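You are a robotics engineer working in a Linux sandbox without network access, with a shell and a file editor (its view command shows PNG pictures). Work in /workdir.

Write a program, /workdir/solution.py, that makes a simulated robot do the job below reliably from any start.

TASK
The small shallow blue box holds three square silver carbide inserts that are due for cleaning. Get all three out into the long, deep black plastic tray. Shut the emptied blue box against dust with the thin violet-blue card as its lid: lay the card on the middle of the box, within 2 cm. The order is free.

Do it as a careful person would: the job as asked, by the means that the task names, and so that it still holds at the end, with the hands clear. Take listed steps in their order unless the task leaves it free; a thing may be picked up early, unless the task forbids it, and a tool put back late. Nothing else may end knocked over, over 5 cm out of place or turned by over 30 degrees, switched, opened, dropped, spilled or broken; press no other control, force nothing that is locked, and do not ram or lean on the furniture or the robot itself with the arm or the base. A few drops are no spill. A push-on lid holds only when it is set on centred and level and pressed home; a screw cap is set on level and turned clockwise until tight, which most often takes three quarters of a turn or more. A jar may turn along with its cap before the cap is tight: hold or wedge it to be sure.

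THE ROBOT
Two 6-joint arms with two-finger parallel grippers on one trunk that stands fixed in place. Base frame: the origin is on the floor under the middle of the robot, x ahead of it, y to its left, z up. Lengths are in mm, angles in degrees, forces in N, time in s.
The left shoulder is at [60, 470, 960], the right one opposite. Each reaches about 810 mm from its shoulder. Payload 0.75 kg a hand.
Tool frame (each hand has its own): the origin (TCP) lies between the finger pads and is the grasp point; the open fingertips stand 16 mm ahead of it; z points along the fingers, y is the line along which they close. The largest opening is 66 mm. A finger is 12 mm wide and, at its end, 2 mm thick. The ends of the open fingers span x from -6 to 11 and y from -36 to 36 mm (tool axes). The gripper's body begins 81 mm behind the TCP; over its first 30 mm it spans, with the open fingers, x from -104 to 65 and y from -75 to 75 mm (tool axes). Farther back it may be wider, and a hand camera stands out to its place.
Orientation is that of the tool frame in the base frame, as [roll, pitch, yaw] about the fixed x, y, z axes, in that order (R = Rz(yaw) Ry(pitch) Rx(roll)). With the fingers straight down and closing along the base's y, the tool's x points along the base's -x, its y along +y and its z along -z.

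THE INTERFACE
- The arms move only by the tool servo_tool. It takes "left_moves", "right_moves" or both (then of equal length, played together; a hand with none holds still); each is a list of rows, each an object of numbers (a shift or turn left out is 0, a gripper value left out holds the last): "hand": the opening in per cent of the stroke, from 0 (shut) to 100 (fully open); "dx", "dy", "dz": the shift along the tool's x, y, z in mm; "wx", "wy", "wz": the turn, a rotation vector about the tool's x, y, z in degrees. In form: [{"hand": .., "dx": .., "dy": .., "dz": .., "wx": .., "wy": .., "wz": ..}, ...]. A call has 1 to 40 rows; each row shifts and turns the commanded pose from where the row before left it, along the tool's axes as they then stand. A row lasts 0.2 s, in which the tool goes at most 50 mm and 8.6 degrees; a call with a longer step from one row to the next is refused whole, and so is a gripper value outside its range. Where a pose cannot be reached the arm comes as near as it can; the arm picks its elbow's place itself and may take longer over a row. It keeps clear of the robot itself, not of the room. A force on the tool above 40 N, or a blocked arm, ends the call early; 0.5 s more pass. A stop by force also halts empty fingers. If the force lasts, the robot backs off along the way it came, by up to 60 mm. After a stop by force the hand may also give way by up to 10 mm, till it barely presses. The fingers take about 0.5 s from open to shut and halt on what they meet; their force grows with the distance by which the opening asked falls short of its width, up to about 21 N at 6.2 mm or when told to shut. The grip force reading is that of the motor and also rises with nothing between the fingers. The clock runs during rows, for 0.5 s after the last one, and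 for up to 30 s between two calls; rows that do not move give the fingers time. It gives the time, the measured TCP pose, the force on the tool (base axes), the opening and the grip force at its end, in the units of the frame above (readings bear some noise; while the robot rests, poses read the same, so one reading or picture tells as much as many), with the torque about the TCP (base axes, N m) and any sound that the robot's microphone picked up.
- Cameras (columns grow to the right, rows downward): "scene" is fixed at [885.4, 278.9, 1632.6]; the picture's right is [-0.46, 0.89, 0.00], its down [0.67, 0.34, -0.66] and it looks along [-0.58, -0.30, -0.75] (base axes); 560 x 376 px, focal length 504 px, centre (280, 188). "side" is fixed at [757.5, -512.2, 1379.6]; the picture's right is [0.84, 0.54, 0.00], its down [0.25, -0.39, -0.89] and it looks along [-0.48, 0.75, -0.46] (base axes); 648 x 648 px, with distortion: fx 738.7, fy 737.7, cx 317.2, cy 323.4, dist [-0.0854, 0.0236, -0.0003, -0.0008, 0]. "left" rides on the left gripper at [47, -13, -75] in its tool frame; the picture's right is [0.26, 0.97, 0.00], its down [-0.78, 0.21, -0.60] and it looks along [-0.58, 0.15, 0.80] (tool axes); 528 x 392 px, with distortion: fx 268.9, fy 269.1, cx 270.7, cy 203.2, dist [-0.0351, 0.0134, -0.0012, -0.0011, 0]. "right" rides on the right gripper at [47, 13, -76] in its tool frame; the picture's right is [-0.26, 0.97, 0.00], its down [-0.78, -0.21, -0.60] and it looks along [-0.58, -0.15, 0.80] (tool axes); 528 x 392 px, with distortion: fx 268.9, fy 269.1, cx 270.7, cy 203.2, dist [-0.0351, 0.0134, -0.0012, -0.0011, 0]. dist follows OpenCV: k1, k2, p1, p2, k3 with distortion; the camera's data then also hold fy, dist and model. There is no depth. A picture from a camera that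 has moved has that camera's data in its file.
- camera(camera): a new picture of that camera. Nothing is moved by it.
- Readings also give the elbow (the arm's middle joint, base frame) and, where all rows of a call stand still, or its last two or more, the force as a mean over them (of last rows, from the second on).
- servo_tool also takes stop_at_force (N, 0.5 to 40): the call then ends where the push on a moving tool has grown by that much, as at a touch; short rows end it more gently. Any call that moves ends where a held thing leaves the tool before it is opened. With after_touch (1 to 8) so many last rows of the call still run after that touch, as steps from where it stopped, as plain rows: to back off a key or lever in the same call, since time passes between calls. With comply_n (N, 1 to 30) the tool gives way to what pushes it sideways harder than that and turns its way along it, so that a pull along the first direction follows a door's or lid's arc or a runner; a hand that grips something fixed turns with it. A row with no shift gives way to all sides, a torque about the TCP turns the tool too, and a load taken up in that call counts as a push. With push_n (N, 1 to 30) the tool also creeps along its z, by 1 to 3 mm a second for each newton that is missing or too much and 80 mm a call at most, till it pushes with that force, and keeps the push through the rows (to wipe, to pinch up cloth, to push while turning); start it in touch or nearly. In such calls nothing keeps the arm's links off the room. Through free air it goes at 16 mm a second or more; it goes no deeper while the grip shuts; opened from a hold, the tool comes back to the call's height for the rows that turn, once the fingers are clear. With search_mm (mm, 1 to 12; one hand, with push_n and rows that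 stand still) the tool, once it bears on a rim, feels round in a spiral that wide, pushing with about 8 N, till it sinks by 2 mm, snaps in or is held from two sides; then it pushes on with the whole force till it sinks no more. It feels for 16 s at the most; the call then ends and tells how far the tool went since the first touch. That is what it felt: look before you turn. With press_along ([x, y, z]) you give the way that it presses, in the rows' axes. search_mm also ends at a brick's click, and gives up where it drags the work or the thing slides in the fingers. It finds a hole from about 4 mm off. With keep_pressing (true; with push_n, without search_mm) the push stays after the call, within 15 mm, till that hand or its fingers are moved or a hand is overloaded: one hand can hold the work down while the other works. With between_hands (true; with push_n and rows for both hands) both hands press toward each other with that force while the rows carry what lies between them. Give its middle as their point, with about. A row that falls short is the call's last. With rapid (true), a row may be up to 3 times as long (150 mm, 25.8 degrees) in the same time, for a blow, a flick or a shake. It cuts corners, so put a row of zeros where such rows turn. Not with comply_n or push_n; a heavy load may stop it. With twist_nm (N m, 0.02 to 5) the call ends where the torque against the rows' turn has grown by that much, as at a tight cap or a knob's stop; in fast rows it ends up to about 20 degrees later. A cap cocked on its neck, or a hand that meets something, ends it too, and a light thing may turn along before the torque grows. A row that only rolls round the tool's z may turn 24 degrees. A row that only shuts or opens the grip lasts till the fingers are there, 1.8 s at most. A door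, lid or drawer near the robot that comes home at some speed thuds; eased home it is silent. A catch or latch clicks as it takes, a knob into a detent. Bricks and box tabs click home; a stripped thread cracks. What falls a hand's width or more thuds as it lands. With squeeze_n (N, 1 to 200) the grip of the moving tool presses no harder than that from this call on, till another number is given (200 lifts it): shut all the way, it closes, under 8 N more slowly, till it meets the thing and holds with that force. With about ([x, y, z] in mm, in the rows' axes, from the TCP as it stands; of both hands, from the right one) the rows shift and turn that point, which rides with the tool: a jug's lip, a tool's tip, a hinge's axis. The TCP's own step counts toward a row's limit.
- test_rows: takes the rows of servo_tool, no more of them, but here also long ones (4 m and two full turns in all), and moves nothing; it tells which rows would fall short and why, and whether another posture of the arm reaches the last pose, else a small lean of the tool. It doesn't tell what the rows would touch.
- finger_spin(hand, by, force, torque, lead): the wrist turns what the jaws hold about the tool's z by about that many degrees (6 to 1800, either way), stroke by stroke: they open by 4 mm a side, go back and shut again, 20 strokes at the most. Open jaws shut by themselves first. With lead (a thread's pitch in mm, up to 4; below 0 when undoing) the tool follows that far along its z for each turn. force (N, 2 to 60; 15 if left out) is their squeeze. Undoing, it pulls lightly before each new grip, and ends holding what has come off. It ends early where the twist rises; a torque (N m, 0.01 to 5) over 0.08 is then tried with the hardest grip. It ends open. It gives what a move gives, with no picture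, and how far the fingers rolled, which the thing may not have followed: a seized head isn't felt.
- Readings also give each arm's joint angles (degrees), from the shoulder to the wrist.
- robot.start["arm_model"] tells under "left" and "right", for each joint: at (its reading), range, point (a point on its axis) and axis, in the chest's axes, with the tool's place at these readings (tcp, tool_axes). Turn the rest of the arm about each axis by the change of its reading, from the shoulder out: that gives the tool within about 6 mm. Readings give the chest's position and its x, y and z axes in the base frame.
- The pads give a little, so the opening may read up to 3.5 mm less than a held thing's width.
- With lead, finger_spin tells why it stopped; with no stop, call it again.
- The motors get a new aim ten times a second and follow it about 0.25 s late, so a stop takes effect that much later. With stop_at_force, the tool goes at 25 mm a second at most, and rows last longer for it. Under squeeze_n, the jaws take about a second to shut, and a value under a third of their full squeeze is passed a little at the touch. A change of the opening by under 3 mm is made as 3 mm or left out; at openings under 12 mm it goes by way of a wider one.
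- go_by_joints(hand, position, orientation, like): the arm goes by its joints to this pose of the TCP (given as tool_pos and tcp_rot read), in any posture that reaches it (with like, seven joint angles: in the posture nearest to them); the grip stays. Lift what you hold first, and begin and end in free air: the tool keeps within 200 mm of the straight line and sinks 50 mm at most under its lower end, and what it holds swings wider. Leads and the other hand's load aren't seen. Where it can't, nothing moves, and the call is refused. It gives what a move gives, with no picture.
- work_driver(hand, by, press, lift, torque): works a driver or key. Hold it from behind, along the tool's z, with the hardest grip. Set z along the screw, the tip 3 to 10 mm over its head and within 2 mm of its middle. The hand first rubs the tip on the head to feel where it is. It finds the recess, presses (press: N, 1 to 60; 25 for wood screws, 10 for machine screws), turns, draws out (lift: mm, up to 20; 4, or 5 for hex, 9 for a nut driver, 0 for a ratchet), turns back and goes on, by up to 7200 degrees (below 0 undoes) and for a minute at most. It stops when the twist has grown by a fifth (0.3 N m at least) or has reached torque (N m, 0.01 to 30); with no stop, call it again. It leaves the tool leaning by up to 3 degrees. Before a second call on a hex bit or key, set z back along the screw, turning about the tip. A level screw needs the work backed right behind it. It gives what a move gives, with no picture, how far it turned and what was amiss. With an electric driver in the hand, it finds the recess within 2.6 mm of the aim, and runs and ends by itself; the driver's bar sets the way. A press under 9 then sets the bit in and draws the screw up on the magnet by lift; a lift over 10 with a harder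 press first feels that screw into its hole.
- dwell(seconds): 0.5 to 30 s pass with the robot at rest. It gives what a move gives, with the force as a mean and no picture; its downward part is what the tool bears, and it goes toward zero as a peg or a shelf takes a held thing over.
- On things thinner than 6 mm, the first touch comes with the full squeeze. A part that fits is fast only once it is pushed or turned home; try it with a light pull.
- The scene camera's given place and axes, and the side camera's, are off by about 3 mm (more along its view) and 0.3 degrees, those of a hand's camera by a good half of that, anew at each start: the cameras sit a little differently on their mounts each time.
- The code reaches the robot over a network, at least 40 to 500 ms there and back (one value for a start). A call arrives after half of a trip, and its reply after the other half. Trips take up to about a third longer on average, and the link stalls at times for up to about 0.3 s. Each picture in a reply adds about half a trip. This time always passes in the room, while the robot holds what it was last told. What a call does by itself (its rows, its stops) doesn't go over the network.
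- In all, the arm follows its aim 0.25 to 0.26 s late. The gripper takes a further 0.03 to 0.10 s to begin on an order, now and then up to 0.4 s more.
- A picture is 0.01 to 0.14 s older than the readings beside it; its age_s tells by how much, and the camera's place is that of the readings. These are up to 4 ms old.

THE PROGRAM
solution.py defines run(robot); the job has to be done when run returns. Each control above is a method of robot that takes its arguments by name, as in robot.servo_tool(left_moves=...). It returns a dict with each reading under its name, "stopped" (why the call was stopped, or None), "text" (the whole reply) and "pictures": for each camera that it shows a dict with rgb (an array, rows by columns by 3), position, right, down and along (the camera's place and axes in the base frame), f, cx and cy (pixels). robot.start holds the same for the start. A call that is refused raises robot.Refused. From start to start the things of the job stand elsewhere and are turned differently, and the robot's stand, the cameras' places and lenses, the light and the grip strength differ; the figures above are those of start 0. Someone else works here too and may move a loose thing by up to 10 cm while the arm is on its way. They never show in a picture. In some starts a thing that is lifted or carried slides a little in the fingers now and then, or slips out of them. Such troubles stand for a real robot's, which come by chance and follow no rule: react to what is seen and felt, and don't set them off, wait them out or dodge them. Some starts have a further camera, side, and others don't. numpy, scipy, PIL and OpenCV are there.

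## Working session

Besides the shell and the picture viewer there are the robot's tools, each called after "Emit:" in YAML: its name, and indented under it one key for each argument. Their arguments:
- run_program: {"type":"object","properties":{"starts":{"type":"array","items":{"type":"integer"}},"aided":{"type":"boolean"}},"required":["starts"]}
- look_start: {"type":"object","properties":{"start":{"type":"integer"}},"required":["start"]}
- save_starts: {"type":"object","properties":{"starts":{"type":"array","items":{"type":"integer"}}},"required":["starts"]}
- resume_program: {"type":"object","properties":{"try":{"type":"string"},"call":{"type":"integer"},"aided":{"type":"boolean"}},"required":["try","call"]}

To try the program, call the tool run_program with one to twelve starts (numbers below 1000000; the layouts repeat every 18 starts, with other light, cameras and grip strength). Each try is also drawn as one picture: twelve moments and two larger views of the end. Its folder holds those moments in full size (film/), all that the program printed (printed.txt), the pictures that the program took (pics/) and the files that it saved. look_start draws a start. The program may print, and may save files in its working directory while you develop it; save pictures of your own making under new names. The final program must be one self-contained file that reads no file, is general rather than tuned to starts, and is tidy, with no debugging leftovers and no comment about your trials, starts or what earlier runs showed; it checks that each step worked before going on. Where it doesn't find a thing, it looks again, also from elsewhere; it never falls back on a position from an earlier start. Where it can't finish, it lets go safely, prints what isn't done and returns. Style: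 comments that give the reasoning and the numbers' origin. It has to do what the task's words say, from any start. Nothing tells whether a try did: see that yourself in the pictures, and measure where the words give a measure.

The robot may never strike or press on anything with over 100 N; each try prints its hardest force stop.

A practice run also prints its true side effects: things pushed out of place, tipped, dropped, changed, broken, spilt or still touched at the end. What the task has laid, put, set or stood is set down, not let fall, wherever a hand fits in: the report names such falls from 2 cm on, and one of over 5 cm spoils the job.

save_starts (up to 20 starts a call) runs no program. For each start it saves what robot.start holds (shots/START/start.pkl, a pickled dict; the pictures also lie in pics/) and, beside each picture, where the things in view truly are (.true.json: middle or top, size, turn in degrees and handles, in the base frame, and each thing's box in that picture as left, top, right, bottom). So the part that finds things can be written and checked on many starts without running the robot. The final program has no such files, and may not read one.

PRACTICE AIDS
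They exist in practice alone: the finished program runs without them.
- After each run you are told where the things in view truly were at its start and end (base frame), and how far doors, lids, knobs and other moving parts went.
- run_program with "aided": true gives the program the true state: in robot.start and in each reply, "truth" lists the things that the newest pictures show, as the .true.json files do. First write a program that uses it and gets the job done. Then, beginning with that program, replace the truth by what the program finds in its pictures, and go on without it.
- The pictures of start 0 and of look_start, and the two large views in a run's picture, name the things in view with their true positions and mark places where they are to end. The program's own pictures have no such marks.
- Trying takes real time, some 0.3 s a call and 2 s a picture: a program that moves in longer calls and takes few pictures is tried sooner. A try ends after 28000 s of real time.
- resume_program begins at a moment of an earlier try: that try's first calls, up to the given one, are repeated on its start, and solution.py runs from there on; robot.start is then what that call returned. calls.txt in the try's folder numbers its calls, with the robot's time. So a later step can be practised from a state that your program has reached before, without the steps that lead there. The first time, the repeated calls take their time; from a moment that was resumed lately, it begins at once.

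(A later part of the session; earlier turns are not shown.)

```bash
cd /workdir && wc -l src/*.py && cat src/a_head.py && cat src/f_job.py
```

```text
   51 src/a_head.py
  388 src/b_vision.py
   81 src/c_finger.py
  329 src/d_arm.py
  149 src/e_plan.py
  658 src/f_job.py
 1656 total
"""Move three carbide inserts from the blue box into the black tray, then shut the box with the card.

Units are mm, degrees, N and s; places are in the base frame unless a comment says otherwise.
"""
from functools import cache
from itertools import pairwise, product

import cv2
import numpy as np
from scipy.spatial.transform import Rotation

UP = np.array([0.0, 0.0, 1.0])


class Trouble(Exception):
    """A step that didn't work."""


# ---------------------------------------------------------------- geometry

def turn(vector):
    """Rotation matrix of a rotation vector in degrees."""
    return cv2.Rodrigues(np.radians(np.array(vector, float)))[0]


def turn_of(matrix):
    """Rotation vector, in degrees, of a rotation matrix."""
    return Rotation.from_matrix(matrix).as_rotvec(degrees=True)


def unit(vector):
    return vector / max(np.linalg.norm(vector), 1e-9)


def heading(yaw):
    """Level unit vector at this angle from the base's x."""
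    return np.array([np.cos(np.radians(yaw)), np.sin(np.radians(yaw)), 0.0])


def wrap(angle, period):
    """The angle brought into +-period/2."""
    return (angle + period / 2) % period - period / 2


def rounded_outline(length, width, radius, z):
    """Points round a rectangle with rounded corners, its length along x."""
    points = []
    for start, sx, sy in ((0, 1, 1), (90, -1, 1), (180, -1, -1), (270, 1, -1)):
        corner = np.array([sx * (length / 2 - radius), sy * (width / 2 - radius), z])
        points += [corner + radius * heading(start + a) for a in (0, 30, 60, 90)]
    return np.array(points)


# ---------------------------------------------------------------- the job

INSERTS = 3
# The middle and the reach of the part of the bench that the arms can work on. The height is a first
# guess only: the hand camera measures it, and the fingers feel for it.
BENCH, BENCH_REACH = np.array([450.0, 0.0, 880.0]), 380.0
# The fingertips cross the bench this high: the tray is 69 mm tall and nothing near it over 76.
TRAVEL = 92.0
# Things are lifted this high, 15 mm over the box's rim.
LIFT = BOX.height + 15
# A firm hold on a few grams of carbide; the card is squeezed no harder than its weight needs.
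SQUEEZE = {INSERT: 12.0, CARD: 8.0}
# How much wider than its width a held thing may read: an insert's diagonal; for the card, less than the box.
ASKEW = {INSERT: 7.0, CARD: 3.5}
# The task allows the card 20 mm from the box's middle; 8 are left for the measuring error. So near
# the middle, its centre of mass is within the walls that carry it, and it can only lie flat.
LID_WITHIN = 12.0
# The box may be slid this far in all to make room: nothing may end 50 mm out of place.
BOX_PLAY = 40.0


class Job:
    def __init__(self, robot):
        self.robot = robot
        self.arms = [Arm(robot, "left"), Arm(robot, "right")]
        self.arm = None         # the arm at work; the places below are as its camera sees them
        self.things = {}        # box, tray and card by their kinds
        self.tray_seen_by = None    # the arm whose camera last measured the tray
        self.outreached = None  # the arm that last found no free spot in the tray within its reach
        self.card_home = None   # where the card last lay free on the bench
        self.box_slid = 0.0     # how far the box has been slid
        self.just_slid = False  # whether the last thing done to an insert was to slide it
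        self.in_box = INSERTS   # how many inserts were last seen in the box
        self.in_tray = []       # inserts seen in the tray, in the tray's own axes
        self.spots = []         # how far along the tray inserts were set down
        self.held = None        # the thing in the fingers, at the place from which it was taken
        self.hold = None        # and how it was taken
        self.slipped = False    # whether anything has left the fingers unasked

    box = property(lambda self: self.things[BOX])
    tray = property(lambda self: self.things[TRAY])
    card = property(lambda self: self.things[CARD])
    bench = property(lambda self: self.box.foot[2] if BOX in self.things else BENCH[2])

    # -- arms

    def rise(self):
        """Back along the fingers to the travelling height."""
        pose = self.arm.pose()
        if pose.tip[2] < self.bench + TRAVEL - 10:
            self.arm.go(pose.backed(self.bench + TRAVEL - pose.tip[2]), 8, 80)

    def park(self):
        """Both hands high beside their own shoulders, clear of the work and of the fixed cameras' view."""
        if self.arm:
            self.rise()
        for arm in self.arms:
            pose = Pose(arm.chain.shoulder + [200, -90 * arm.sign, 160], 180)
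            if arm.pose().distance(pose) > 30:
                arm.go(pose, 20, 200, STROKE)

    def arm_for(self, *things):
        """The arm whose shoulder is nearest to all of these things; the one at work may be 20 mm farther."""
        def way(arm, thing):
            if thing.kind is TRAY and arm is self.outreached:
                return np.inf
            # Either end of the tray will do.
            ends = (-70, 70) if thing.kind is TRAY else (0,)
            return min(np.linalg.norm(thing.to_base([end, 0, 0]) - arm.chain.shoulder) for end in ends)

        return min(self.arms, key=lambda arm: max(way(arm, thing) for thing in things) - 20 * (arm is self.arm))

    def use(self, arm):
        if arm is not self.arm:
            self.park()
            self.arm = arm

    def look_from(self, point, height=100.0):
        """Take the open, empty hand over a point and look at it."""
        self.rise()
        self.arm.go(self.arm.vantage(np.r_[point[:2], self.bench], height), opening=STROKE)
        return self.arm.look()

    # -- finding things

    def fixed_views(self):
        views = []
        for name in ("scene", "side"):
            if name in self.robot.start["pictures"]:
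                views.append(View(self.robot.camera(camera=name)["pictures"][name]))
                for arm in self.arms:
                    arm.hide_in(views[-1])
        return views

    def survey(self, *kinds, doubted=None):
        """Find things to about a centimetre with the fixed cameras or, where these fail or are doubted, with the hands'."""
        self.park()
        views = self.fixed_views()
        for kind in kinds:
            thing = locate(views, Thing(kind, BENCH, 0), BENCH_REACH)
            dbg('survey', thing, round(thing.score, 2))  # DEV
            if thing.score < (0.45 if kind is TRAY else 0.2) or kind is doubted:
                thing = self.search(kind, thing)
            known = self.things.get(kind, thing)
            # A thing that is about where it was keeps its finer measurement.
            if kind not in self.things or kind is doubted or not thing.agrees_with(known):
                self.things[kind] = thing.turned_like(known)
                if kind is TRAY:
                    self.tray_seen_by = None

    def search(self, kind, hint):
        """Look for a thing from high over the bench, first where a hint of it showed."""
        points = [hint.foot] if hint.score > 0.05 else []
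        points += [BENCH + [x, y, 0] for y in (200, 50, -100, -250) for x in (-100, 70)]
        working = self.arm
        try:
            for point in points:
                self.use(self.arms[int(point[1] < 0)])
                thing = locate([self.look_from(point, 180)], Thing(kind, point, 0), 200)
                dbg('search', thing, round(thing.score, 2))  # DEV
                if thing.score > 0.45:
                    return thing
            raise Trouble("the %s is nowhere to be seen" % kind.name)
        finally:
            self.park()
            self.arm = working

    def gap_to_box(self, card):
        """Level distance from the card's outline to the box's; below 0, how far it reaches over it."""
        return self.box.outside(card.to_base(CARD.rim)).min()

    def over_box(self, card):
        return self.gap_to_box(card) < 0

    def measure(self, view, kind, fine=True):
        """Measure the box or the card in a hand view, where it was or (not `fine`) anywhere near. True if it is there."""
        for other in (TRAY, CARD):
            if other is not kind:
                view.hide(self.things[other].corners(), 2)
        rough = locate([view], self.things[kind], *((15, 6) if fine else (130,)))
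        # A corner will do to steer the camera toward it, but it takes a quarter of it to tell its height.
        if rough.score < (0.25 if fine else 0.03):
            return False
        if kind is CARD and self.gap_to_box(rough) < 10:
            # At the box the card may lie aslant, so there it can't serve to level the hand.
            fitted, _ = refine(view, rough, rough.foot, height=12.0, tilt=2.0, ground=BOX)
            dbg('    at box', fitted, '%.2f/%.2f' % (rough.score, fitted.score), turn_of(_))  # DEV
        else:
            fitted = self.arm.level_by(view, rough)
        if fitted.score < GOOD_FIT:
            return False
        self.things[kind] = fitted.turned_like(self.things[kind])
        return True

    def visit(self, kind):
        """Measure the box or the card from right above it, wherever it has got to. Returns the view."""
        for attempt in range(4):
            before = self.things[kind]
            view = self.look_from(before.foot)
            if not self.measure(view, kind, fine=False):
                # The tray and the card may be what hides it.
                self.survey(*dict.fromkeys((TRAY, CARD, kind)), doubted=kind if attempt == 2 else None)
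            elif self.things[kind].distance(before) < 25:
                return view
        raise Trouble("the hand camera can't make out the %s" % kind.name)

    def measure_tray(self, view):
        """Measure the tray in a view from above it. True if it is about where it was."""
        fitted = fit_tray(view, self.tray.at_height(self.bench), self.arm.tcp)
        dbg('    tray', fitted, '%.2f' % fitted.score, 'wrong %.2f' % contradicted(view, fitted))  # DEV
        if fitted.score < 0.5 or contradicted(view, fitted) > 0.15:
            return False
        self.things[TRAY], self.tray_seen_by = fitted, self.arm
        return True

    def inserts_in_tray(self, view):
        """Add the inserts that a view shows in the tray to the known ones; returns those in view."""
        found = sure(find_inserts(view, self.tray, self.tray.foot + WALL * UP, TRAY.length / 2))
        places, unmatched = [self.tray.to_own(insert.foot) for insert in found], self.in_tray
        for place in places:
            # From one view to the next a place may differ by over 10 mm; none must be counted twice.
            unmatched = sorted(unmatched, key=lambda old: np.linalg.norm(old - place))
            if unmatched and np.linalg.norm(unmatched[0] - place) < APART + 4:
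                unmatched.pop(0)
        self.in_tray = places + unmatched
        dbg('    in tray', found, len(self.in_tray))  # DEV
        return found

    def visit_tray(self, along=None):
        """Measure the tray from above a point this far along it; by default, the point nearest to the box."""
        for attempt in range(4):
            where = np.clip(self.tray.to_own(self.box.foot)[0], -60, 60) if along is None else along
            view = self.look_from(self.tray.to_base([where, 0, 0]), 130 + 15 * attempt)
            if self.measure_tray(view):
                return self.inserts_in_tray(view)
            self.survey(TRAY, doubted=TRAY if attempt == 2 else None)
        raise Trouble("the hand camera can't make out the tray")

    def count_in_tray(self):
        """Count the inserts in the tray anew: over where they were set and, while any is missing, from end to end."""
        self.in_tray = []
        for along in [np.mean(self.spots or [0]), 70, -70]:
            if self.missing():
                self.visit_tray(along)

    def missing(self):
        return self.in_box + len(self.in_tray) < INSERTS

    # -- taking and setting down

    def take(self, thing, hold, see, depth=7.0):
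        """Pinch a thing by its edges and lift it; `see` measures it anew at each stage.

        The fingertips go down till they bear on the thing's floor, or are `depth` below it.
        """
        dbg('take', thing, hold)  # DEV
        self.rise()
        self.arm.go(hold.pose(thing).approach(TRAVEL))
        # At 30 mm the tip is above the box's walls; at 7 it is above inserts and card.
        for height, within in ((30, 2.0), (7, 1.2)):
            for _ in range(3):
                self.arm.go(hold.pose(thing).approach(height), within, 70, hold.opening)
                thing = see(thing)
                dbg('  hover', height, 'err', self.arm.pose().tip - hold.pose(thing).approach(height).tip)  # DEV
                if self.arm.pose().distance(hold.pose(thing).approach(height)) < 1.5 * within:
                    break
        self.arm.lower(hold.pose(thing).tip[2], depth)
        pose = hold.pose(see(thing))
        off = (self.arm.pose().tip - pose.tip) @ Pose(pose.tip, pose.yaw).axes
        dbg('  down: off', off, 'tilt', self.arm.pose().tilt - pose.tilt)  # DEV
        if abs(off[1]) > (hold.opening - thing.kind.width) / 2 + 0.5 or abs(off[0]) > 0.3 * thing.kind.length:
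            raise Trouble("the fingers came down beside the %s" % thing.kind.name)
        self.pinch(thing.kind)
        self.held, self.hold = thing, hold
        dbg('  grip', self.arm.opening)  # DEV
        self.check_hold()
        self.arm.go(self.arm.pose().approach(self.bench + LIFT - pose.tip[2]), 5, 40)
        self.check_hold()

    def pinch(self, kind):
        wary = kind is INSERT and self.slipped
        if wary:
            # A fallen insert may lie upside down and offer only its bevels, which squeeze it out of a firm
            # grip. The pads get a bite on them by snapping shut, and keep it under a light squeeze.
            self.arm.grip(0, squeeze_n=200)
        self.arm.grip(0, squeeze_n=SQUEEZE[kind] / (2 if wary else 1))
        if self.arm.opening > kind.width + 1:
            # Friction under the fingertips can stall so light a squeeze.
            dbg('  STALL', self.arm.opening)  # DEV
            self.arm.ease()
            self.arm.grip(0)

    def holding(self):
        """The pads give, so a held thing reads up to 3.5 mm under its width."""
        return self.held is not None and -4.5 < self.arm.opening - self.held.kind.width < ASKEW[self.held.kind]

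    def check_hold(self):
        if not self.holding():
            raise Trouble("the %s isn't in the fingers" % self.held.kind.name)

    def let_go(self):
        """Open by 3.5 mm beside each finger, and rise."""
        self.arm.grip(max(self.arm.opening, self.held.kind.width) + 7)
        self.held = None
        self.arm.go(self.arm.pose().approach(20), 5, 40)
        self.rise()
< truncated lines 328-418 >
...se Trouble("the insert is no longer under the hand")
        return found

    def see_on_bench(self, insert):
        """The same on the bench, where a wall or the hand's shadow may hide it; the pinch then tells if it is there."""
        return same_insert(self.inserts_on(self.arm.look(), None, insert.foot, 30), insert, 14) or insert

    def take_insert(self, inserts, ground):
        """Take whichever of the inserts has the most room round it."""
        plans = []
        for insert in inserts:
            obstacles = [other for other in inserts if other is not insert] + list(self.things.values())
            hold = best_hold(self.arm, insert, insert_holds(), obstacles)
            if hold:
                plans.append((hold, insert, obstacles))
        if not plans:
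            raise Trouble("no insert is within reach")
        hold, insert, obstacles = min(plans, key=lambda plan: plan[0].cost)

        see = self.see_in_box if ground is BOX else self.see_on_bench
        fits = hold.shortfall <= (3 if ground is BOX else 1.5)
        if ground is BOX and not fits and hold.blocker.kind is TRAY:
            return self.make_room(self.box, self.tray, hold.shortfall + 8, obstacles + [insert])
        # A fallen insert is hard to grip, so it is first brought into the open, unless that has just been tried.
        # The bench's front edge isn't known, but it is nearer than the box's middle.
        if not fits or (ground is None and hold.cost > 2 and not self.just_slid):
            self.just_slid = self.slide(insert, way_out(self.arm, insert, obstacles, self.box.foot[0]), see, obstacles)
            if self.just_slid:
                return
        self.just_slid = False
        if fits:
            self.take(insert, hold, see)
        else:
            self.make_room(self.box, self.tray if ground else insert, 15, obstacles + [insert])

    def over_free_spot(self):
        """Carry the held insert over a spot of the tray's floor that is seen to be free; returns the hold for it."""
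        self.rise()
        for _ in range(4):
            taken = self.spots + [place[0] for place in self.in_tray]
            holds = drop_holds(taken, self.tray.to_own(self.arm.pose().tip)[0], self.hold.lean)
            hold = best_hold(self.arm, self.tray.shifted(WALL * UP), holds, [self.tray])
            dbg('drop', hold, hold and hold.pose(self.tray).tip)  # DEV
            if hold is None or hold.shortfall > MARGIN[TRAY]:
                self.outreached = self.arm
                raise Trouble("no free spot in the tray is within reach")
            self.arm.go(hold.pose(self.tray).approach(TRAVEL - hold.raised), 4, 100)
            self.check_hold()
            view = self.arm.look(empty=False)
            view.hide(Thing(INSERT, self.arm.pose().tip, self.arm.pose().yaw).corners(), 12)
            # Where too little of the rim shows to measure it, it will do that all cameras see the tray in its place.
            if not self.measure_tray(view):
                seen = locate([view] + self.fixed_views(), self.tray, 140).turned_like(self.tray)
                dbg('    relocated', seen, round(seen.score, 2))  # DEV
                if seen.distance(self.tray) > ROUGH / 2 or not seen.agrees_with(self.tray):
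                    self.things[TRAY], self.tray_seen_by = seen, None
                    continue
            spot = hold.pose(self.tray.shifted(WALL * UP))
            if all(np.linalg.norm((insert.foot - spot.tip)[:2]) > APART - 1 for insert in self.inserts_in_tray(view)):
                if self.arm.pose().distance(spot.approach(TRAVEL - hold.raised)) < 15:
                    return hold
        raise Trouble("the tray isn't under the hand")

    def put_in_tray(self):
        """Set the held insert down on the tray's floor."""
        hold = self.over_free_spot()
        spot = hold.pose(self.tray.shifted(WALL * UP))
        self.spots.append(self.tray.to_own(spot.tip)[0])
        # Centre the hand while it is still above the rim, and again halfway down.
        for height in (TRAVEL - 10 - hold.raised, 40, 10):
            if height < 50 or self.arm.pose().distance(spot.approach(height)) > 3:
                self.arm.go(spot.approach(height), 3, 70)
        self.check_hold()
        if hold.raised:
            self.arm.lower(spot.tip[2], 0)
            self.let_go()
        else:
            self.set_down(spot.tip[2])
        if not any(np.linalg.norm((insert.foot - spot.tip)[:2]) < 16 for insert in self.visit_tray(self.spots[-1])):
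            raise Trouble("the insert doesn't show where it was set down")

    def move_an_insert(self):
        """Bring one more insert into the tray. True when there is none left to bring."""
        arm = self.arm_for(self.box, self.tray)
        if self.holding() and arm is not self.arm:
            self.put_back()
        if not self.holding():
            self.use(arm)
            inserts, ground = self.inserts_in_box(), BOX
            # One that has slipped may lie in the tray, where the next mustn't be set on it, or on the bench.
            if self.missing() or not inserts:
                self.count_in_tray()
            if self.missing() and not inserts:
                inserts, ground = self.strays(), None
            if not inserts:
                return True
            self.take_insert(inserts, ground)
        if self.holding():
            self.put_in_tray()
        return False

    # -- the card

    def lid(self):
        """The card as it is to lie."""
        return Thing(CARD, self.box.foot + BOX.height * UP, self.box.yaw)

    def handover(self):
        """A place 15 mm off the box's end, where one arm can leave the card for the other."""
        side = np.sign(self.box.to_own(self.card_home.foot)[0])
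        return Thing(CARD, self.box.to_base([side * ((BOX.length + CARD.length) / 2 + 15), 0, 0]), self.box.yaw)

    def laying_hold(self, goal, taking):
        """The hold for laying the card on a goal; it keeps the lean, so that the card arrives level."""
        holds = [Hold(CARD.width + 7, turned, taking.lean, shift=taking.shift) for turned in (0, 180)]
        return best_hold(self.arm, goal, holds, [self.tray])

    def plan_card(self, goal):
        """Holds for taking the card and for laying it on a goal; None if the arm doesn't reach both."""
        # On the box, the fingers can reach below the rim at an end of the card that stands out over it.
        alongs = range(-40, 41, 10) if self.over_box(self.card) else (0,)
        box = self.box.at_height(self.card.foot[2] - (BOX.height / 2 if self.over_box(self.card) else 0))
        takings = (best_hold(self.arm, self.card, card_holds(lean, along), [self.tray, box])
                   for lean, along in product(LEANS, alongs))
        plans = [(taking, self.laying_hold(goal, taking)) for taking in takings if taking]
        return min(filter(all, plans), key=lambda plan: plan[0].cost + plan[1].cost, default=None)

    def card_pose(self, view, goal):
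        """The hand's pose that puts the held card on a goal, by where the card now sits in the fingers."""
        now = self.arm.pose()
        level = turn(self.hold.lean * heading(now.yaw - 90) - now.tilt)
        view.position, view.axes = now.tip + level @ (view.position - now.tip), level @ view.axes
        guess = Thing(CARD, np.zeros(3), now.yaw)
        guess = guess.shifted(now.tip - Hold(0, 0, self.hold.lean, shift=self.hold.shift).pose(guess).tip)
        card, correction = refine(view, locate([view], guess, 20, 6), now.tip, height=3.0, tilt=6.0, reaches=(24, 12, 6, 3))
        dbg('    in hand', card, round(card.score, 2), 'vs', guess, turn_of(correction))  # DEV
        if card.score < 0.5:
            card, correction = guess, np.eye(3)
        swing = turn(UP * wrap(goal.yaw - card.yaw, CARD.period))
        return Pose.of(goal.foot + swing @ (now.tip - card.foot), swing @ correction @ level @ now.axes)

    def carry_card(self, goal):
        """Carry the held card over a goal, low and round the tray so that a slip does no harm."""
        hold = self.laying_hold(goal, self.hold)
        if hold is None:
            raise Trouble("the card's place is out of reach")
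        start, end = self.arm.pose(), hold.pose(goal)
        card = (self.held.corners() - self.hold.pose(self.held).tip) @ self.hold.pose(self.held).axes
        points = np.vstack([finger_points(self.arm.opening), BODY, card])
        low, high = self.bench + LIFT, self.bench + TRAVEL
        route = low_route(self.arm, start.at_height(low), end.at_height(low), points, self.tray)
        dbg('route', route and [pose.tip for pose in route], hold)  # DEV
        for pose in route or [start.at_height(high), end.at_height(high), end.at_height(low)]:
            self.arm.go(pose, 6, 80)
            self.things[CARD] = Thing(CARD, np.r_[pose.tip[:2], self.bench], pose.yaw)
            self.check_hold()

    def check_box_below(self):
        """The held card hides a box that is right below it, so blue in any camera's view tells of a move."""
        views = [self.arm.look(empty=False)] + self.fixed_views()
        for view in views:
            view.hide(self.card.at_height(self.arm.pose().tip[2]).corners(), 2)
        box = locate(views, self.box, 130)
        dbg('    box below', box, round(box.score, 2))  # DEV
        if box.score > 0.12 and box.distance(self.box) > ROUGH:
            self.things[BOX] = box
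            raise Trouble("the box has been moved")

    def lay_card(self, goal):
        """Lay the held card down on a goal that it is right above."""
        for gap in (14, 7):
            pose = self.card_pose(self.arm.look(empty=False), goal)
            self.arm.go(pose.shifted(gap * UP), 1.5, 50)
            dbg('  lid err', self.arm.pose().tip - pose.tip, pose.tilt)  # DEV
            self.check_hold()
        self.set_down(pose.tip[2])
        self.things[CARD] = goal

    def lid_sits(self, view):
        """Whether the card lies on the middle of the box: it is at the rim's height, and no blue shows far from it."""
        view.hide(self.card.corners(), 1)
        # The card hides the box's foot, so only the rim's level counts.
        self.things[BOX] = locate([view], self.box, 40, 6, levels=(1,))
        dbg('lid', self.card, self.box, round(self.box.score, 2))  # DEV
        return (self.card.distance(self.box) < LID_WITHIN and abs(wrap(self.card.yaw - self.box.yaw, 180)) < 10
                and self.card.foot[2] > self.bench + BOX.height / 2)

    def move_card(self, goal):
        """Bring the card to a goal or, where the gripper has no room for that, first make room."""
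        plan = self.plan_card(goal)
        if plan is None:
            goal = self.handover()
            plan = self.plan_card(goal)
        dbg('card plan', plan)  # DEV
        if plan is None:
            raise Trouble("the arm doesn't reach both the card and its place")
        taking, laying = plan
        shutting, obstacles = self.over_box(goal), [self.tray, self.box]
        if shutting and laying.shortfall > 2:
            return self.make_room(self.box, self.tray, laying.shortfall + 5, obstacles)
        if self.over_box(self.card):
            self.card_home = goal
            # The box is wider than the card, so fingertips that come down at its walls must stop above the rim.
            self.take(self.card, taking, self.see_flat, depth=-3.5 if taking.shortfall > 1 else 2.0)
        elif taking.shortfall > 2:
            return self.make_room(self.card, taking.blocker, taking.shortfall + 6, obstacles)
        else:
            self.take(self.card, taking, self.see_flat)
        self.carry_card(goal)
        if shutting:
            self.check_box_below()
        self.lay_card(goal)

    def shut_box(self):
        """One more step toward the card's lying on the box. True when it is seen to lie there."""
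        self.free_hand()
        self.use(self.arm_for(self.box, self.card))
        if not self.plan_card(self.lid()):
            self.use(self.arm_for(self.card))
        view = self.visit(CARD)
        if not self.over_box(self.card):
            if self.gap_to_box(self.card) > 10:
                self.card_home = self.card
            if self.inserts_in_box():
                raise Trouble("the box isn't empty")
            self.move_card(self.lid())
        elif self.lid_sits(view):
            return True
        elif self.box.outside(self.card.foot) > 0:
            # With its middle beyond the walls it leans on the box, and aslant it is safer slid off than lifted.
            self.make_room(self.card, self.box, 12 - self.gap_to_box(self.card), [self.tray])
        else:
            # The box can be measured only with the card off it again.
            self.move_card(self.card_home)
        return False

    # -- the whole

    def put_back(self):
        """Set the held thing down where it came from."""
        if self.held.kind is CARD:
            self.carry_card(self.card_home)
            return self.lay_card(self.card_home)
        pose = self.hold.pose(self.held)
        self.rise()
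        for height in (TRAVEL, 30, 8):
            self.arm.go(pose.approach(height), 3, 70)
        self.set_down(pose.tip[2])

    def repeat(self, step, most):
        """Run a step till it says that all is done. Each run looks afresh, so a trouble only costs a turn."""
        for _ in range(most):
            try:
                if self.held and not self.holding():
                    self.slipped = True
                    self.let_go()
                if step():
                    return True
            except Trouble as trouble:
                print("Trying again:", trouble)
                self.tray_seen_by = None
        return False

    def find_all(self):
        self.survey(TRAY, BOX, CARD)
        self.card_home = self.card
        return True

    def free_hand(self):
        if self.holding():
            self.put_back()
        return True

    def withdraw(self):
        self.park()
        return True

    def do(self):
        """Returns what isn't done."""
        if not self.repeat(self.find_all, 2):
            return ["nothing is done: the box, the tray and the card weren't all found"]
        undone = []
        self.repeat(self.move_an_insert, 20)
        self.repeat(self.free_hand, 2)
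        if self.in_box or len(self.in_tray) < INSERTS:
            undone.append("only %d of the %d inserts were seen in the tray" % (len(self.in_tray), INSERTS))
        if self.in_box or not self.repeat(self.shut_box, 14):
            undone.append("the box isn't seen to be shut with the card")
        self.repeat(self.free_hand, 2)
        if not self.repeat(self.withdraw, 3):
            undone.append("the hands aren't clear of the work")
        return undone


def run(robot):
    undone = Job(robot).do()
    for item in undone:
        print("Not done:", item)
    if not undone:
        print("The inserts lie in the tray and the card lies on the box.")
```

```bash
cd /workdir && cat src/e_plan.py && cat dev/show.sh dev/pic.py
```

```text
# ---------------------------------------------------------------- planning

# Room that the gripper should keep from each thing: its measuring error and the arm's, together.
MARGIN = {TRAY: 6.0, BOX: 3.0, CARD: 3.0, INSERT: 3.5}
# From an insert's middle, how far the open fingers extend at each thing's height, that margin included.
ROOM = {TRAY: 45.0, BOX: 28.0, CARD: 20.0, INSERT: 20.0}
LEANS = range(-35, 36, 5)
# The least distance between the middles of two inserts in the tray: half a width and half a diagonal.
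APART = 18.0


class Hold:
    """How the hand stands to a thing, its fingertips down on the level of the thing's underside.

    It is turned from the thing's length, leaned about the closing line (so that both fingers still
    reach the floor), rolled about the tool's x, shifted along the tool's x and y, and perhaps raised.
    """

    def __init__(self, opening, turned, lean, roll=0.0, shift=(0.0, 0.0), cost=0.0, raised=0.0):
        self.opening, self.turned, self.lean, self.roll, self.shift = opening, turned, lean, roll, shift
        self.raised, self.cost = raised, cost + 0.003 * lean ** 2
        self.shortfall, self.blocker = 0.0, None

    def pose(self, thing):
        yaw = thing.yaw + self.turned
        x, y = heading(yaw), heading(yaw - 90)
        rise = TIP_HALF_WIDTH * abs(np.sin(np.radians(self.lean))) + self.opening / 2 * abs(np.sin(np.radians(self.roll)))
        return Pose(thing.foot + self.shift[0] * x + self.shift[1] * y + (rise + self.raised) * UP, yaw, self.lean * y + self.roll * x)

    def __repr__(self):  # DEV
        return 'hold(op %g turn %g lean %g roll %g shift %s up %g cost %.1f short %.1f %s)' % (self.opening, self.turned, self.lean, self.roll, np.round(self.shift, 1), self.raised, self.cost, self.shortfall, self.blocker and self.blocker.kind.name)  # DEV


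def clearance(pose, points, thing, walls_only=False):
    """Least distance from a thing to points that ride with the hand; below 0, how deep they are in it.

    Fingers that reach into the box or the tray must stay within its walls. The gripper's body may
    stand out over them, and there only the walls themselves count.
    """
    points = pose.to_base(points)
    beside = thing.outside(points)
    if thing.kind in (BOX, TRAY) and thing.outside(pose.tip) < 0:
        beside = np.maximum(beside, -beside - WALL) if walls_only else -beside - WALL
        if walls_only:
            # A wall could slip between the points, which are 6 mm apart: one so near it has to be above it.
            beside[beside < 3] = -np.inf
    above = points[:, 2] - thing.foot[2] - thing.kind.height
    return np.where((beside > 0) & (above > 0), np.hypot(beside, above), np.maximum(beside, above)).min()


def best_hold(arm, thing, holds, obstacles):
    """The cheapest hold that the arm reaches, missing room costing the most. None if it reaches none."""
    best, twist = None, arm.twist(arm.pose())
    for hold in sorted(holds, key=lambda hold: hold.cost):
        if best and hold.cost > best.cost:
            break
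        pose = hold.pose(thing)
        spare = min(arm.spare(pose), arm.spare(pose.approach(50)))
        # A nearly straight elbow is to be avoided, and a long turn of the wrist is a detour.
        hold.cost += 0.004 * max(arm.EASY - spare, 0) ** 2 + 0.01 * abs(arm.twist(pose) - twist)
        if spare < 0 or (best and hold.cost > best.cost):
            continue
        for other in obstacles:
            missing = MARGIN[other.kind] - clearance(pose, finger_points(hold.opening), other)
            if other.kind is TRAY:
                # The body passes over the rim, where a sideways error costs only about half as much room.
                missing = max(missing, MARGIN[TRAY] / 2 - clearance(pose, BODY, other, walls_only=True))
            hold.cost += max(missing, 0) + 0.4 * max(missing, 0) ** 2
            if missing > hold.shortfall:
                hold.shortfall, hold.blocker = missing, other
        if (not best or hold.cost < best.cost) and arm.reaches(pose):
            best = hold
    return best


def insert_holds():
    """Ways to pinch an insert by two sides, with 4 mm beside each finger or, in a tight spot, 2.5."""
    for gap, turned, lean, roll, shift in product((4, 2.5), (0, 90, 180, 270), LEANS, (0, 3, -3), (0, 2, -2, 4, -4)):
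        cost = 0.12 * shift ** 2 + 0.6 * (4 - gap) + 0.3 * abs(roll)
        # A leaned finger bears with its lower corner, about 1 mm from its middle for each 7 degrees.
        yield Hold(INSERT.width + 2 * gap, turned, lean, roll, (shift + lean / 7, 0), cost)


def sliding_holds(kind):
    """Ways to rest the shut fingertips on a thing, up to a quarter of its width off its middle."""
    shifts = kind.width * np.array([0, 0.24, -0.24])
    for turned, lean, along, side in product(range(0, 360, 45 if kind is INSERT else 90), LEANS, shifts, shifts):
        yield Hold(0, turned, lean, shift=(along + lean / 7, side), cost=3 * np.hypot(along, side) / kind.width)


def away_from(blocker, thing, distance):
    """The shift that takes a thing straight away from another."""
    return distance * unit(np.array([np.subtract(*blocker.outside(thing.foot + [step, -step])) for step in np.eye(3)]))


def way_out(arm, insert, obstacles, least_x):
    """A short, clear, straight shift that gives a hemmed-in insert the room to be pinched at any heading."""
    shifts = level_grid(np.zeros(3), 80, 4).reshape(-1, 3)
    paths = insert.foot + np.linspace(0, shifts, 20)
    cost = 0.1 * np.linalg.norm(shifts, axis=1) + 0.04 * np.linalg.norm(paths[-1] - arm.chain.shoulder, axis=1)
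    for other in obstacles:
        gaps = other.outside(paths)
        if gaps[0, 0] < 0:
            gaps = -gaps - WALL
        cost += np.maximum(ROOM[other.kind] - gaps[-1], 0)
        # On the way it keeps half its diagonal from each thing, or at least comes no nearer.
        cost[gaps.min(0) < min(gaps[0, 0] - 0.5, 0.7 * INSERT.width)] = np.inf
    cost[paths[-1, :, 0] < min(least_x, insert.foot[0])] = np.inf
    return shifts[cost.argmin()]


def drop_holds(taken, here, lean_now):
    """Ways to reach the tray's floor, not far from `here` and clear of the `taken` places along it.

    For more reach the hand may also roll, about where it passes the rim. Where it doesn't fit in
    even so, it stops 8 mm above the floor.
    """
    rolls = (0, 7, -7, 14, -14, 20, -20)
    for along, turned, lean, roll, side, raised in product(range(-95, 96, 5), (0, 180), LEANS, rolls, (0, 5, -5), (0, 8)):
        gap = min((abs(along - place) for place in taken), default=np.inf)
        if gap > APART:
            shift = (along if turned == 0 else -along, side - (TRAY.height - WALL) * np.tan(np.radians(roll)))
            # At the lean at which it was taken, the insert lands flat.
            cost = 0.008 * abs(along - here) + 0.05 * abs(side) + 0.04 * abs(lean - lean_now) + 0.008 * roll ** 2
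            yield Hold(INSERT.width + 7, turned, lean, roll, shift, cost + 0.02 * max(32 - gap, 0) ** 2 + 0.7 * raised, raised)


def card_holds(lean, along):
    """The card is too long for the jaws, so it is taken across its width, at best at its middle."""
    return [Hold(64, turned, lean, shift=(along + lean / 10, 0), cost=0.002 * along ** 2) for turned in (0, 180)]


def low_route(arm, start, goal, points, tray):
    """Poses that carry these points (tool axes) from start to goal at low height, round the tray.

    None if no way with one corner keeps clear.
    """
    def room(a, b):
        swing = arm.swing(a, b)
        shares = np.linspace(0, 1, 2 + int((a.distance(b) + abs(swing)) / 15))
        return min(clearance(a.toward(b, share, swing), points, tray) for share in shares)

    needed = min(12.0, room(start, start) - 1, room(goal, goal) - 1)
    middle = (start.tip + goal.tip) / 2
    corners = [Pose(tip, goal.yaw, goal.tilt) for tip in level_grid(middle, 120, 15).reshape(-1, 3)]
    corners.sort(key=lambda corner: corner.distance(start) + corner.distance(goal))
    return next(([corner, goal] for corner in corners if min(room(start, corner), room(corner, goal)) >= needed), None)
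#!/bin/bash
# brief view of a run's print-out
for d in "$@"; do echo "=== $d"; f=$d/dbg.txt; [ -f $f ] || f=$d/printed.txt; grep -v -E 'cand |lower z|  fit |hover|scale|lid err|in hand' $f | cut -c1-170; done
# pic.py run idx idx ... : montage of the pictures at these log indices
import sys,pickle,cv2,numpy as np
sys.path.insert(0,'/workdir/dev'); from mont import mont
log=pickle.load(open(sys.argv[1]+'/log.pkl','rb')); ims=[]
for a in sys.argv[2:]:
    i=int(a); n,c,r=log[i]
    while n!='camera': i+=1; n,c,r=log[i]
    im=np.ascontiguousarray(r['pictures'][c]['rgb'][...,::-1]); cv2.putText(im,'%d %s'%(i,c),(5,18),0,0.55,(0,255,255),1); ims.append(im)
mont(ims,'/tmp/m.png',min(3,len(ims)),(392,528))
```

```bash
cd /workdir && sed -n 275,372p src/f_job.py; cat dev/show.sh; dev/show.sh runs/025_start23 | head -120
```

```text
        self.check_hold()
        self.let_go()

    def slide(self, thing, by, see, obstacles):
        """Shift a thing with the fingertips resting on it, to make room. False if they have no room even for that."""
        top = UP * (WALL if thing.kind is BOX else thing.kind.height)
        hold = best_hold(self.arm, thing.shifted(top), sliding_holds(thing.kind), obstacles)
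        dbg('slide', thing, by, hold)  # DEV
        if hold is None or hold.shortfall > 3 or np.linalg.norm(by) < 3:
            return False
        self.rise()
        self.arm.go(hold.pose(thing).shifted(top).approach(TRAVEL), opening=hold.opening)
        self.arm.go(hold.pose(thing).shifted(top).approach(28), 3, 70)
        pose = hold.pose(see(thing)).shifted(top)
        self.arm.go(pose.approach(7), 1.5, 70)
        self.arm.lower(pose.tip[2], 6)
        # A leaning card sinks as it slides. Aiming 5 mm too deep keeps a few newtons on the tips.
        sink = max(thing.foot[2] - self.bench, 0) / 2 * (thing.kind is CARD)
        self.arm.drive(self.arm.pose().shifted(by - sink * UP), 20, press=5.0)
        self.arm.go(self.arm.pose().approach(25), 5, 40)
        return True

    def make_room(self, thing, blocker, distance, obstacles):
        """Slide the box or the card away from what is in the gripper's way."""
        if thing.kind is BOX:
            distance = min(distance, BOX_PLAY - self.box_slid)
        if not self.slide(thing, away_from(blocker, thing, distance), self.see_flat, obstacles):
            raise Trouble("no room for the fingers at the %s" % thing.kind.name)
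        self.box_slid += distance * (thing.kind is BOX)

    def see_flat(self, thing):
        """The box or the card measured anew from close by."""
        if not self.measure(self.arm.look(), thing.kind):
            raise Trouble("the %s is no longer under the hand" % thing.kind.name)
        return self.things[thing.kind]

    # -- the inserts

    def inserts_on(self, view, ground, middle, reach):
        """The inserts round a middle in the box or, with ground None, on the bench."""
        if ground is BOX:
            return find_inserts(view, self.box, np.r_[middle[:2], self.bench + WALL], reach)
        # One may lie right against the box or the tray. So box and card are left out by their colours,
        # and of the tray only what is at least 6 mm within its outline.
        view.hidden = self.arm.covered.copy()
        view.hidden[cv2.dilate(np.maximum(view.evidence(BOX), view.evidence(CARD)), np.ones((5, 5))) > 0] = 1
        view.hide(self.tray.to_base(TRAY.hull * [1 - 12 / TRAY.length, 1 - 12 / TRAY.width, 1]), 0)
        return find_inserts(view, None, np.r_[middle[:2], self.bench], reach)

    def inserts_in_box(self):
        """Look into the box. Each arm has its own errors, so the tray beside it must be measured by the same arm."""
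        view = self.visit(BOX)
        if self.tray_seen_by is not self.arm:
            self.visit_tray()
            view = self.visit(BOX)
        # Whatever isn't blue in the box is an insert.
        found = self.inserts_on(view, BOX, self.box.foot, BOX.length / 2)
        self.in_box = len(found)
        return found

    def strays(self):
        """Look for an insert that has slipped onto the bench, round the box and the tray."""
        self.visit_tray()
        for x, y in ((0, 0), (-90, 0), (90, 0), (0, 90), (0, -90), (-90, 90), (90, 90), (-90, -90), (90, -90)):
            point = self.box.to_base([x, y, 0])
            for insert in sure(self.inserts_on(self.look_from(point, 120), None, point, 90)):
                # The room round it is judged best from one and the same picture.
                view = self.look_from(insert.foot)
                self.measure_tray(view)
                self.measure(view, BOX)
                found = self.inserts_on(view, None, insert.foot, 30)
                found = sure(found) or [other for other in found if other.distance(insert) < 10][:1]
                if found:
                    return found
        return []

    def see_in_box(self, insert):
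        """An insert measured anew from close by. A turn of the wrist can shift all by 10 mm: the box tells how."""
        view, place = self.arm.look(), self.box.to_own(insert.foot)
        if not self.measure(view, BOX):
            raise Trouble("the box is no longer under the hand")
        expected = Thing(INSERT, self.box.to_base(place), insert.yaw)
        found = same_insert(self.inserts_on(view, BOX, expected.foot, 30), expected, 8)
        if not found:
            raise Trouble("the insert is no longer under the hand")
        return found

    def see_on_bench(self, insert):
        """The same on the bench, where a wall or the hand's shadow may hide it; the pinch then tells if it is there."""
        return same_insert(self.inserts_on(self.arm.look(), None, insert.foot, 30), insert, 14) or insert

    def take_insert(self, inserts, ground):
        """Take whichever of the inserts has the most room round it."""
        plans = []
        for insert in inserts:
            obstacles = [other for other in inserts if other is not insert] + list(self.things.values())
            hold = best_hold(self.arm, insert, insert_holds(), obstacles)
            if hold:
#!/bin/bash
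# brief view of a run's print-out
for d in "$@"; do echo "=== $d"; f=$d/dbg.txt; [ -f $f ] || f=$d/printed.txt; grep -v -E 'cand |lower z|  fit |hover|scale|lid err|in hand' $f | cut -c1-170; done
=== runs/025_start23
[4] survey tray at (561.6, 111.6, 880.0), turned -84.5 0.87
[4] survey box at (440.0, 34.0, 880.0), turned -91.5 0.65
[4] survey card at (457.2, 181.8, 880.0), turned -88.5 0.83
[9]     tray tray at (559.6, 110.7, 880.5), turned -86.2 0.97 wrong 0.00
[9]     in tray [] 0
[11] take insert at (438.4, 30.0, 884.5), turned 89.2 hold(op 23 turn 180 lean 15 roll 0 shift [2.1 0. ] up 0 cost 0.7 short 0.0 None)
[23]   down: off [-0.1 -0.4 -1. ] tilt [0.2 0.1 0. ]
[24]   grip 14.0
[26]    STOPPED 26 stopped in row 4 (left hand): the held thing left the tool; the commanded pose is now the measured one
[27] Trying again: a move didn't finish: stopped in row 4 (left hand): the held thing left the tool; the commanded pose is now the measured one
[33]     tray tray at (561.5, 111.4, 880.8), turned -86.1 0.92 wrong 0.00
[33]     in tray [] 0
[35] take insert at (445.7, 44.2, 884.7), turned -0.5 hold(op 20 turn 270 lean 15 roll 0 shift [2.1 0. ] up 0 cost 1.6 short 0.0 None)
[53]   down: off [-0.4  1.  -1. ] tilt [0.1 0.4 0. ]
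[55]   grip 2.2
[55] Trying again: the insert isn't in the fingers
[62]     tray tray at (559.0, 110.3, 880.8), turned -86.3 0.97 wrong 0.00
[62]     in tray [] 0
[64] take insert at (446.3, 43.2, 884.7), turned -2.0 hold(op 23 turn 270 lean 15 roll 0 shift [2.1 0. ] up 0 cost 0.7 short 0.0 None)
[77]   down: off [-0.3  1.1 -0.9] tilt [0.3 0.4 0. ]
[79]   grip 2.2
[79] Trying again: the insert isn't in the fingers
[86]     tray tray at (561.1, 111.6, 880.9), turned -86.2 0.92 wrong 0.00
[86]     in tray [] 0
[88] take insert at (449.6, 42.5, 885.0), turned -2.9 hold(op 23 turn 270 lean 15 roll 0 shift [2.1 0. ] up 0 cost 0.7 short 0.0 None)
[99]   down: off [-1.2  0.6 -1. ] tilt [0.1 0.3 0. ]
[101]   grip 2.2
[101] Trying again: the insert isn't in the fingers
[108]     tray tray at (561.7, 111.7, 881.0), turned -86.1 0.92 wrong 0.00
[108]     in tray [] 0
[110] take insert at (448.3, -3.1, 885.0), turned -2.7 hold(op 23 turn 270 lean 25 roll 0 shift [3.6 0. ] up 0 cost 1.9 short 0.0 None)
[123]   down: off [ 0.9 -0.2 -1.2] tilt [-0.2 -0.1  0. ]
[125]   grip 14.0
[127]    STOPPED 127 stopped in row 6 (left hand): the held thing left the tool; the commanded pose is now the measured one
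[128] Trying again: a move didn't finish: stopped in row 6 (left hand): the held thing left the tool; the commanded pose is now the measured one
[134]     tray tray at (561.7, 111.8, 880.8), turned -86.2 0.92 wrong 0.00
[134]     in tray [] 0
[136] take insert at (445.0, 13.7, 884.6), turned 79.9 hold(op 23 turn 180 lean 20 roll 0 shift [2.9 0. ] up 0 cost 1.7 short 0.0 None)
[149]   down: off [ 0.3 -0.  -1. ] tilt [-0.2  0.1  0. ]
[151]   grip 14.3
[153] drop hold(op 22 turn 0 lean 15 roll 7 shift [-40.  -8.] up 0 cost 2.2 short 0.0 None) [567.  152.3 883.4]
[155]     tray tray at (559.7, 112.4, 881.1), turned -86.2 0.94 wrong 0.00
[155]     in tray [] 0
[167]     tray tray at (560.4, 111.7, 881.1), turned -86.1 0.97 wrong 0.03
[167]     in tray [insert at (561.4, 155.7, 885.1), turned 4.4] 1
[169] take insert at (463.6, 38.7, 884.6), turned 1.2 hold(op 20 turn 180 lean -20 roll 0 shift [-2.9  0. ] up 0 cost 5.6 short 1.5 box)
[186]   down: off [ 1.6  0.1 -1.1] tilt [0.9 0.4 0. ]
[188]   grip 14.0
[190] drop hold(op 22 turn 180 lean -10 roll -7 shift [75.  8.] up 0 cost 3.3 short 0.0 None) [563.2 187.1 883.3]
[192]     tray tray at (556.5, 110.3, 879.7), turned -86.2 0.79 wrong 0.02
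[192]     in tray [] 1
[206]     tray tray at (558.2, 110.4, 879.7), turned -85.8 0.93 wrong 0.07
[206]     in tray [insert at (560.8, 154.8, 883.7), turned 4.9, insert at (559.3, 189.5, 883.7), turned 2.6] 2
[209] slide insert at (433.1, 51.4, 885.0), turned 75.2 [ 16. -20.   0.] hold(op 0 turn 90 lean -10 roll 0 shift [-5.  -3.6] up 0 cost 2.4 short 0.0 None)
[225] slide insert at (449.9, 29.5, 884.8), turned 75.9 [ 16. -16.   0.] hold(op 0 turn 90 lean -15 roll 0 shift [-5.7  0. ] up 0 cost 3.8 short 0.6 box)
[241] slide insert at (466.1, 12.2, 885.5), turned 76.0 [ 12. -44.   0.] hold(op 0 turn 90 lean -25 roll 0 shift [-7.2  0. ] up 0 cost 3.7 short 0.0 None)
[259] slide insert at (481.1, -29.0, 883.1), turned 76.5 [ 16. -24.   0.] hold(op 0 turn 225 lean 30 roll 0 shift [7.9 0. ] up 0 cost 4.7 short 0.7 box)
[262] Trying again: the insert is no longer under the hand
[267]     tray tray at (562.6, 110.0, 878.7), turned -83.2 0.92 wrong 0.04
[267]     in tray [insert at (563.4, 192.2, 882.7), turned 6.2, insert at (566.2, 157.1, 882.7), turned 7.6] 2
[269] slide insert at (481.2, -28.2, 883.2), turned 76.3 [ 16. -20.   0.] hold(op 0 turn 225 lean 30 roll 0 shift [7.9 0. ] up 0 cost 4.7 short 0.7 box)
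[272] Trying again: the insert is no longer under the hand
[277]     tray tray at (563.2, 110.2, 879.0), turned -83.2 0.90 wrong 0.04
[277]     in tray [insert at (566.5, 157.5, 883.0), turned 7.4, insert at (563.9, 192.8, 883.0), turned 6.1] 2
[279] slide insert at (481.7, -27.7, 883.2), turned 76.2 [ 16. -20.   0.] hold(op 0 turn 225 lean 30 roll 0 shift [7.9 0. ] up 0 cost 4.7 short 0.7 box)
[281]    DESYNC [-0.   0.3 -2.4  0.3  0.7  0.1]
[284] Trying again: the insert is no longer under the hand
[289]     tray tray at (562.5, 109.4, 879.7), turned -83.0 0.92 wrong 0.04
[289]     in tray [insert at (564.0, 192.9, 883.7), turned 94.5, insert at (566.7, 157.7, 883.7), turned 7.2] 2
[291] slide insert at (481.7, -27.6, 883.1), turned 76.2 [ 16. -24.   0.] hold(op 0 turn 225 lean 30 roll 0 shift [7.9 0. ] up 0 cost 4.7 short 0.8 box)
[294] Trying again: the insert is no longer under the hand
[299]     tray tray at (563.6, 110.2, 878.9), turned -83.0 0.89 wrong 0.04
[299]     in tray [insert at (564.0, 193.0, 882.9), turned 5.4, insert at (566.8, 157.8, 882.9), turned 7.4] 2
[301] slide insert at (481.8, -27.9, 883.6), turned 76.2 [ 16. -20.   0.] hold(op 0 turn 225 lean 30 roll 0 shift [7.9 0. ] up 0 cost 4.7 short 0.7 box)
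[304] Trying again: the insert is no longer under the hand
[309]     tray tray at (562.4, 109.5, 879.1), turned -82.9 0.93 wrong 0.04
[309]     in tray [insert at (564.1, 193.3, 883.1), turned 5.8, insert at (567.0, 158.1, 883.1), turned 7.3] 2
[311] slide insert at (481.8, -27.5, 883.6), turned 76.2 [ 16. -24.   0.] hold(op 0 turn 225 lean 30 roll 0 shift [7.9 0. ] up 0 cost 4.7 short 0.7 box)
[314] Trying again: the insert is no longer under the hand
[319]     tray tray at (563.7, 110.5, 878.7), turned -83.1 0.89 wrong 0.05
[319]     in tray [insert at (564.4, 193.2, 882.7), turned 6.0, insert at (567.1, 157.9, 882.7), turned 7.3] 2
[321] slide insert at (481.9, -27.6, 883.5), turned 76.3 [ 16. -20.   0.] hold(op 0 turn 225 lean 30 roll 0 shift [7.9 0. ] up 0 cost 4.7 short 0.8 box)
[324] Trying again: the insert is no longer under the hand
[329]     tray tray at (562.9, 109.7, 879.6), turned -83.1 0.92 wrong 0.04
[329]     in tray [insert at (564.0, 192.7, 883.6), turned 5.4, insert at (566.7, 157.5, 883.6), turned 7.6] 2
[331] slide insert at (481.9, -27.7, 883.3), turned 76.1 [ 16. -24.   0.] hold(op 0 turn 225 lean 30 roll 0 shift [7.9 0. ] up 0 cost 4.7 short 0.7 box)
[334] Trying again: the insert is no longer under the hand
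[339]     tray tray at (563.6, 110.1, 879.2), turned -83.1 0.90 wrong 0.04
[339]     in tray [insert at (564.0, 192.9, 883.2), turned 5.7, insert at (566.8, 157.6, 883.2), turned 7.4] 2
[341] slide insert at (481.9, -27.6, 883.5), turned 76.3 [ 16. -20.   0.] hold(op 0 turn 225 lean 30 roll 0 shift [7.9 0. ] up 0 cost 4.7 short 0.8 box)
[344] Trying again: the insert is no longer under the hand
[349]     tray tray at (563.0, 110.0, 879.4), turned -83.2 0.90 wrong 0.04
[349]     in tray [insert at (563.9, 192.7, 883.4), turned 6.4, insert at (566.7, 157.5, 883.4), turned 7.3] 2
[351] slide insert at (481.8, -27.5, 883.0), turned 76.3 [ 16. -24.   0.] hold(op 0 turn 225 lean 30 roll 0 shift [7.9 0. ] up 0 cost 4.6 short 0.7 box)
[354] Trying again: the insert is no longer under the hand
[356] Not done: only 2 of the 3 inserts were seen in the tray
[356] Not done: the box isn't seen to be shut with the card
```

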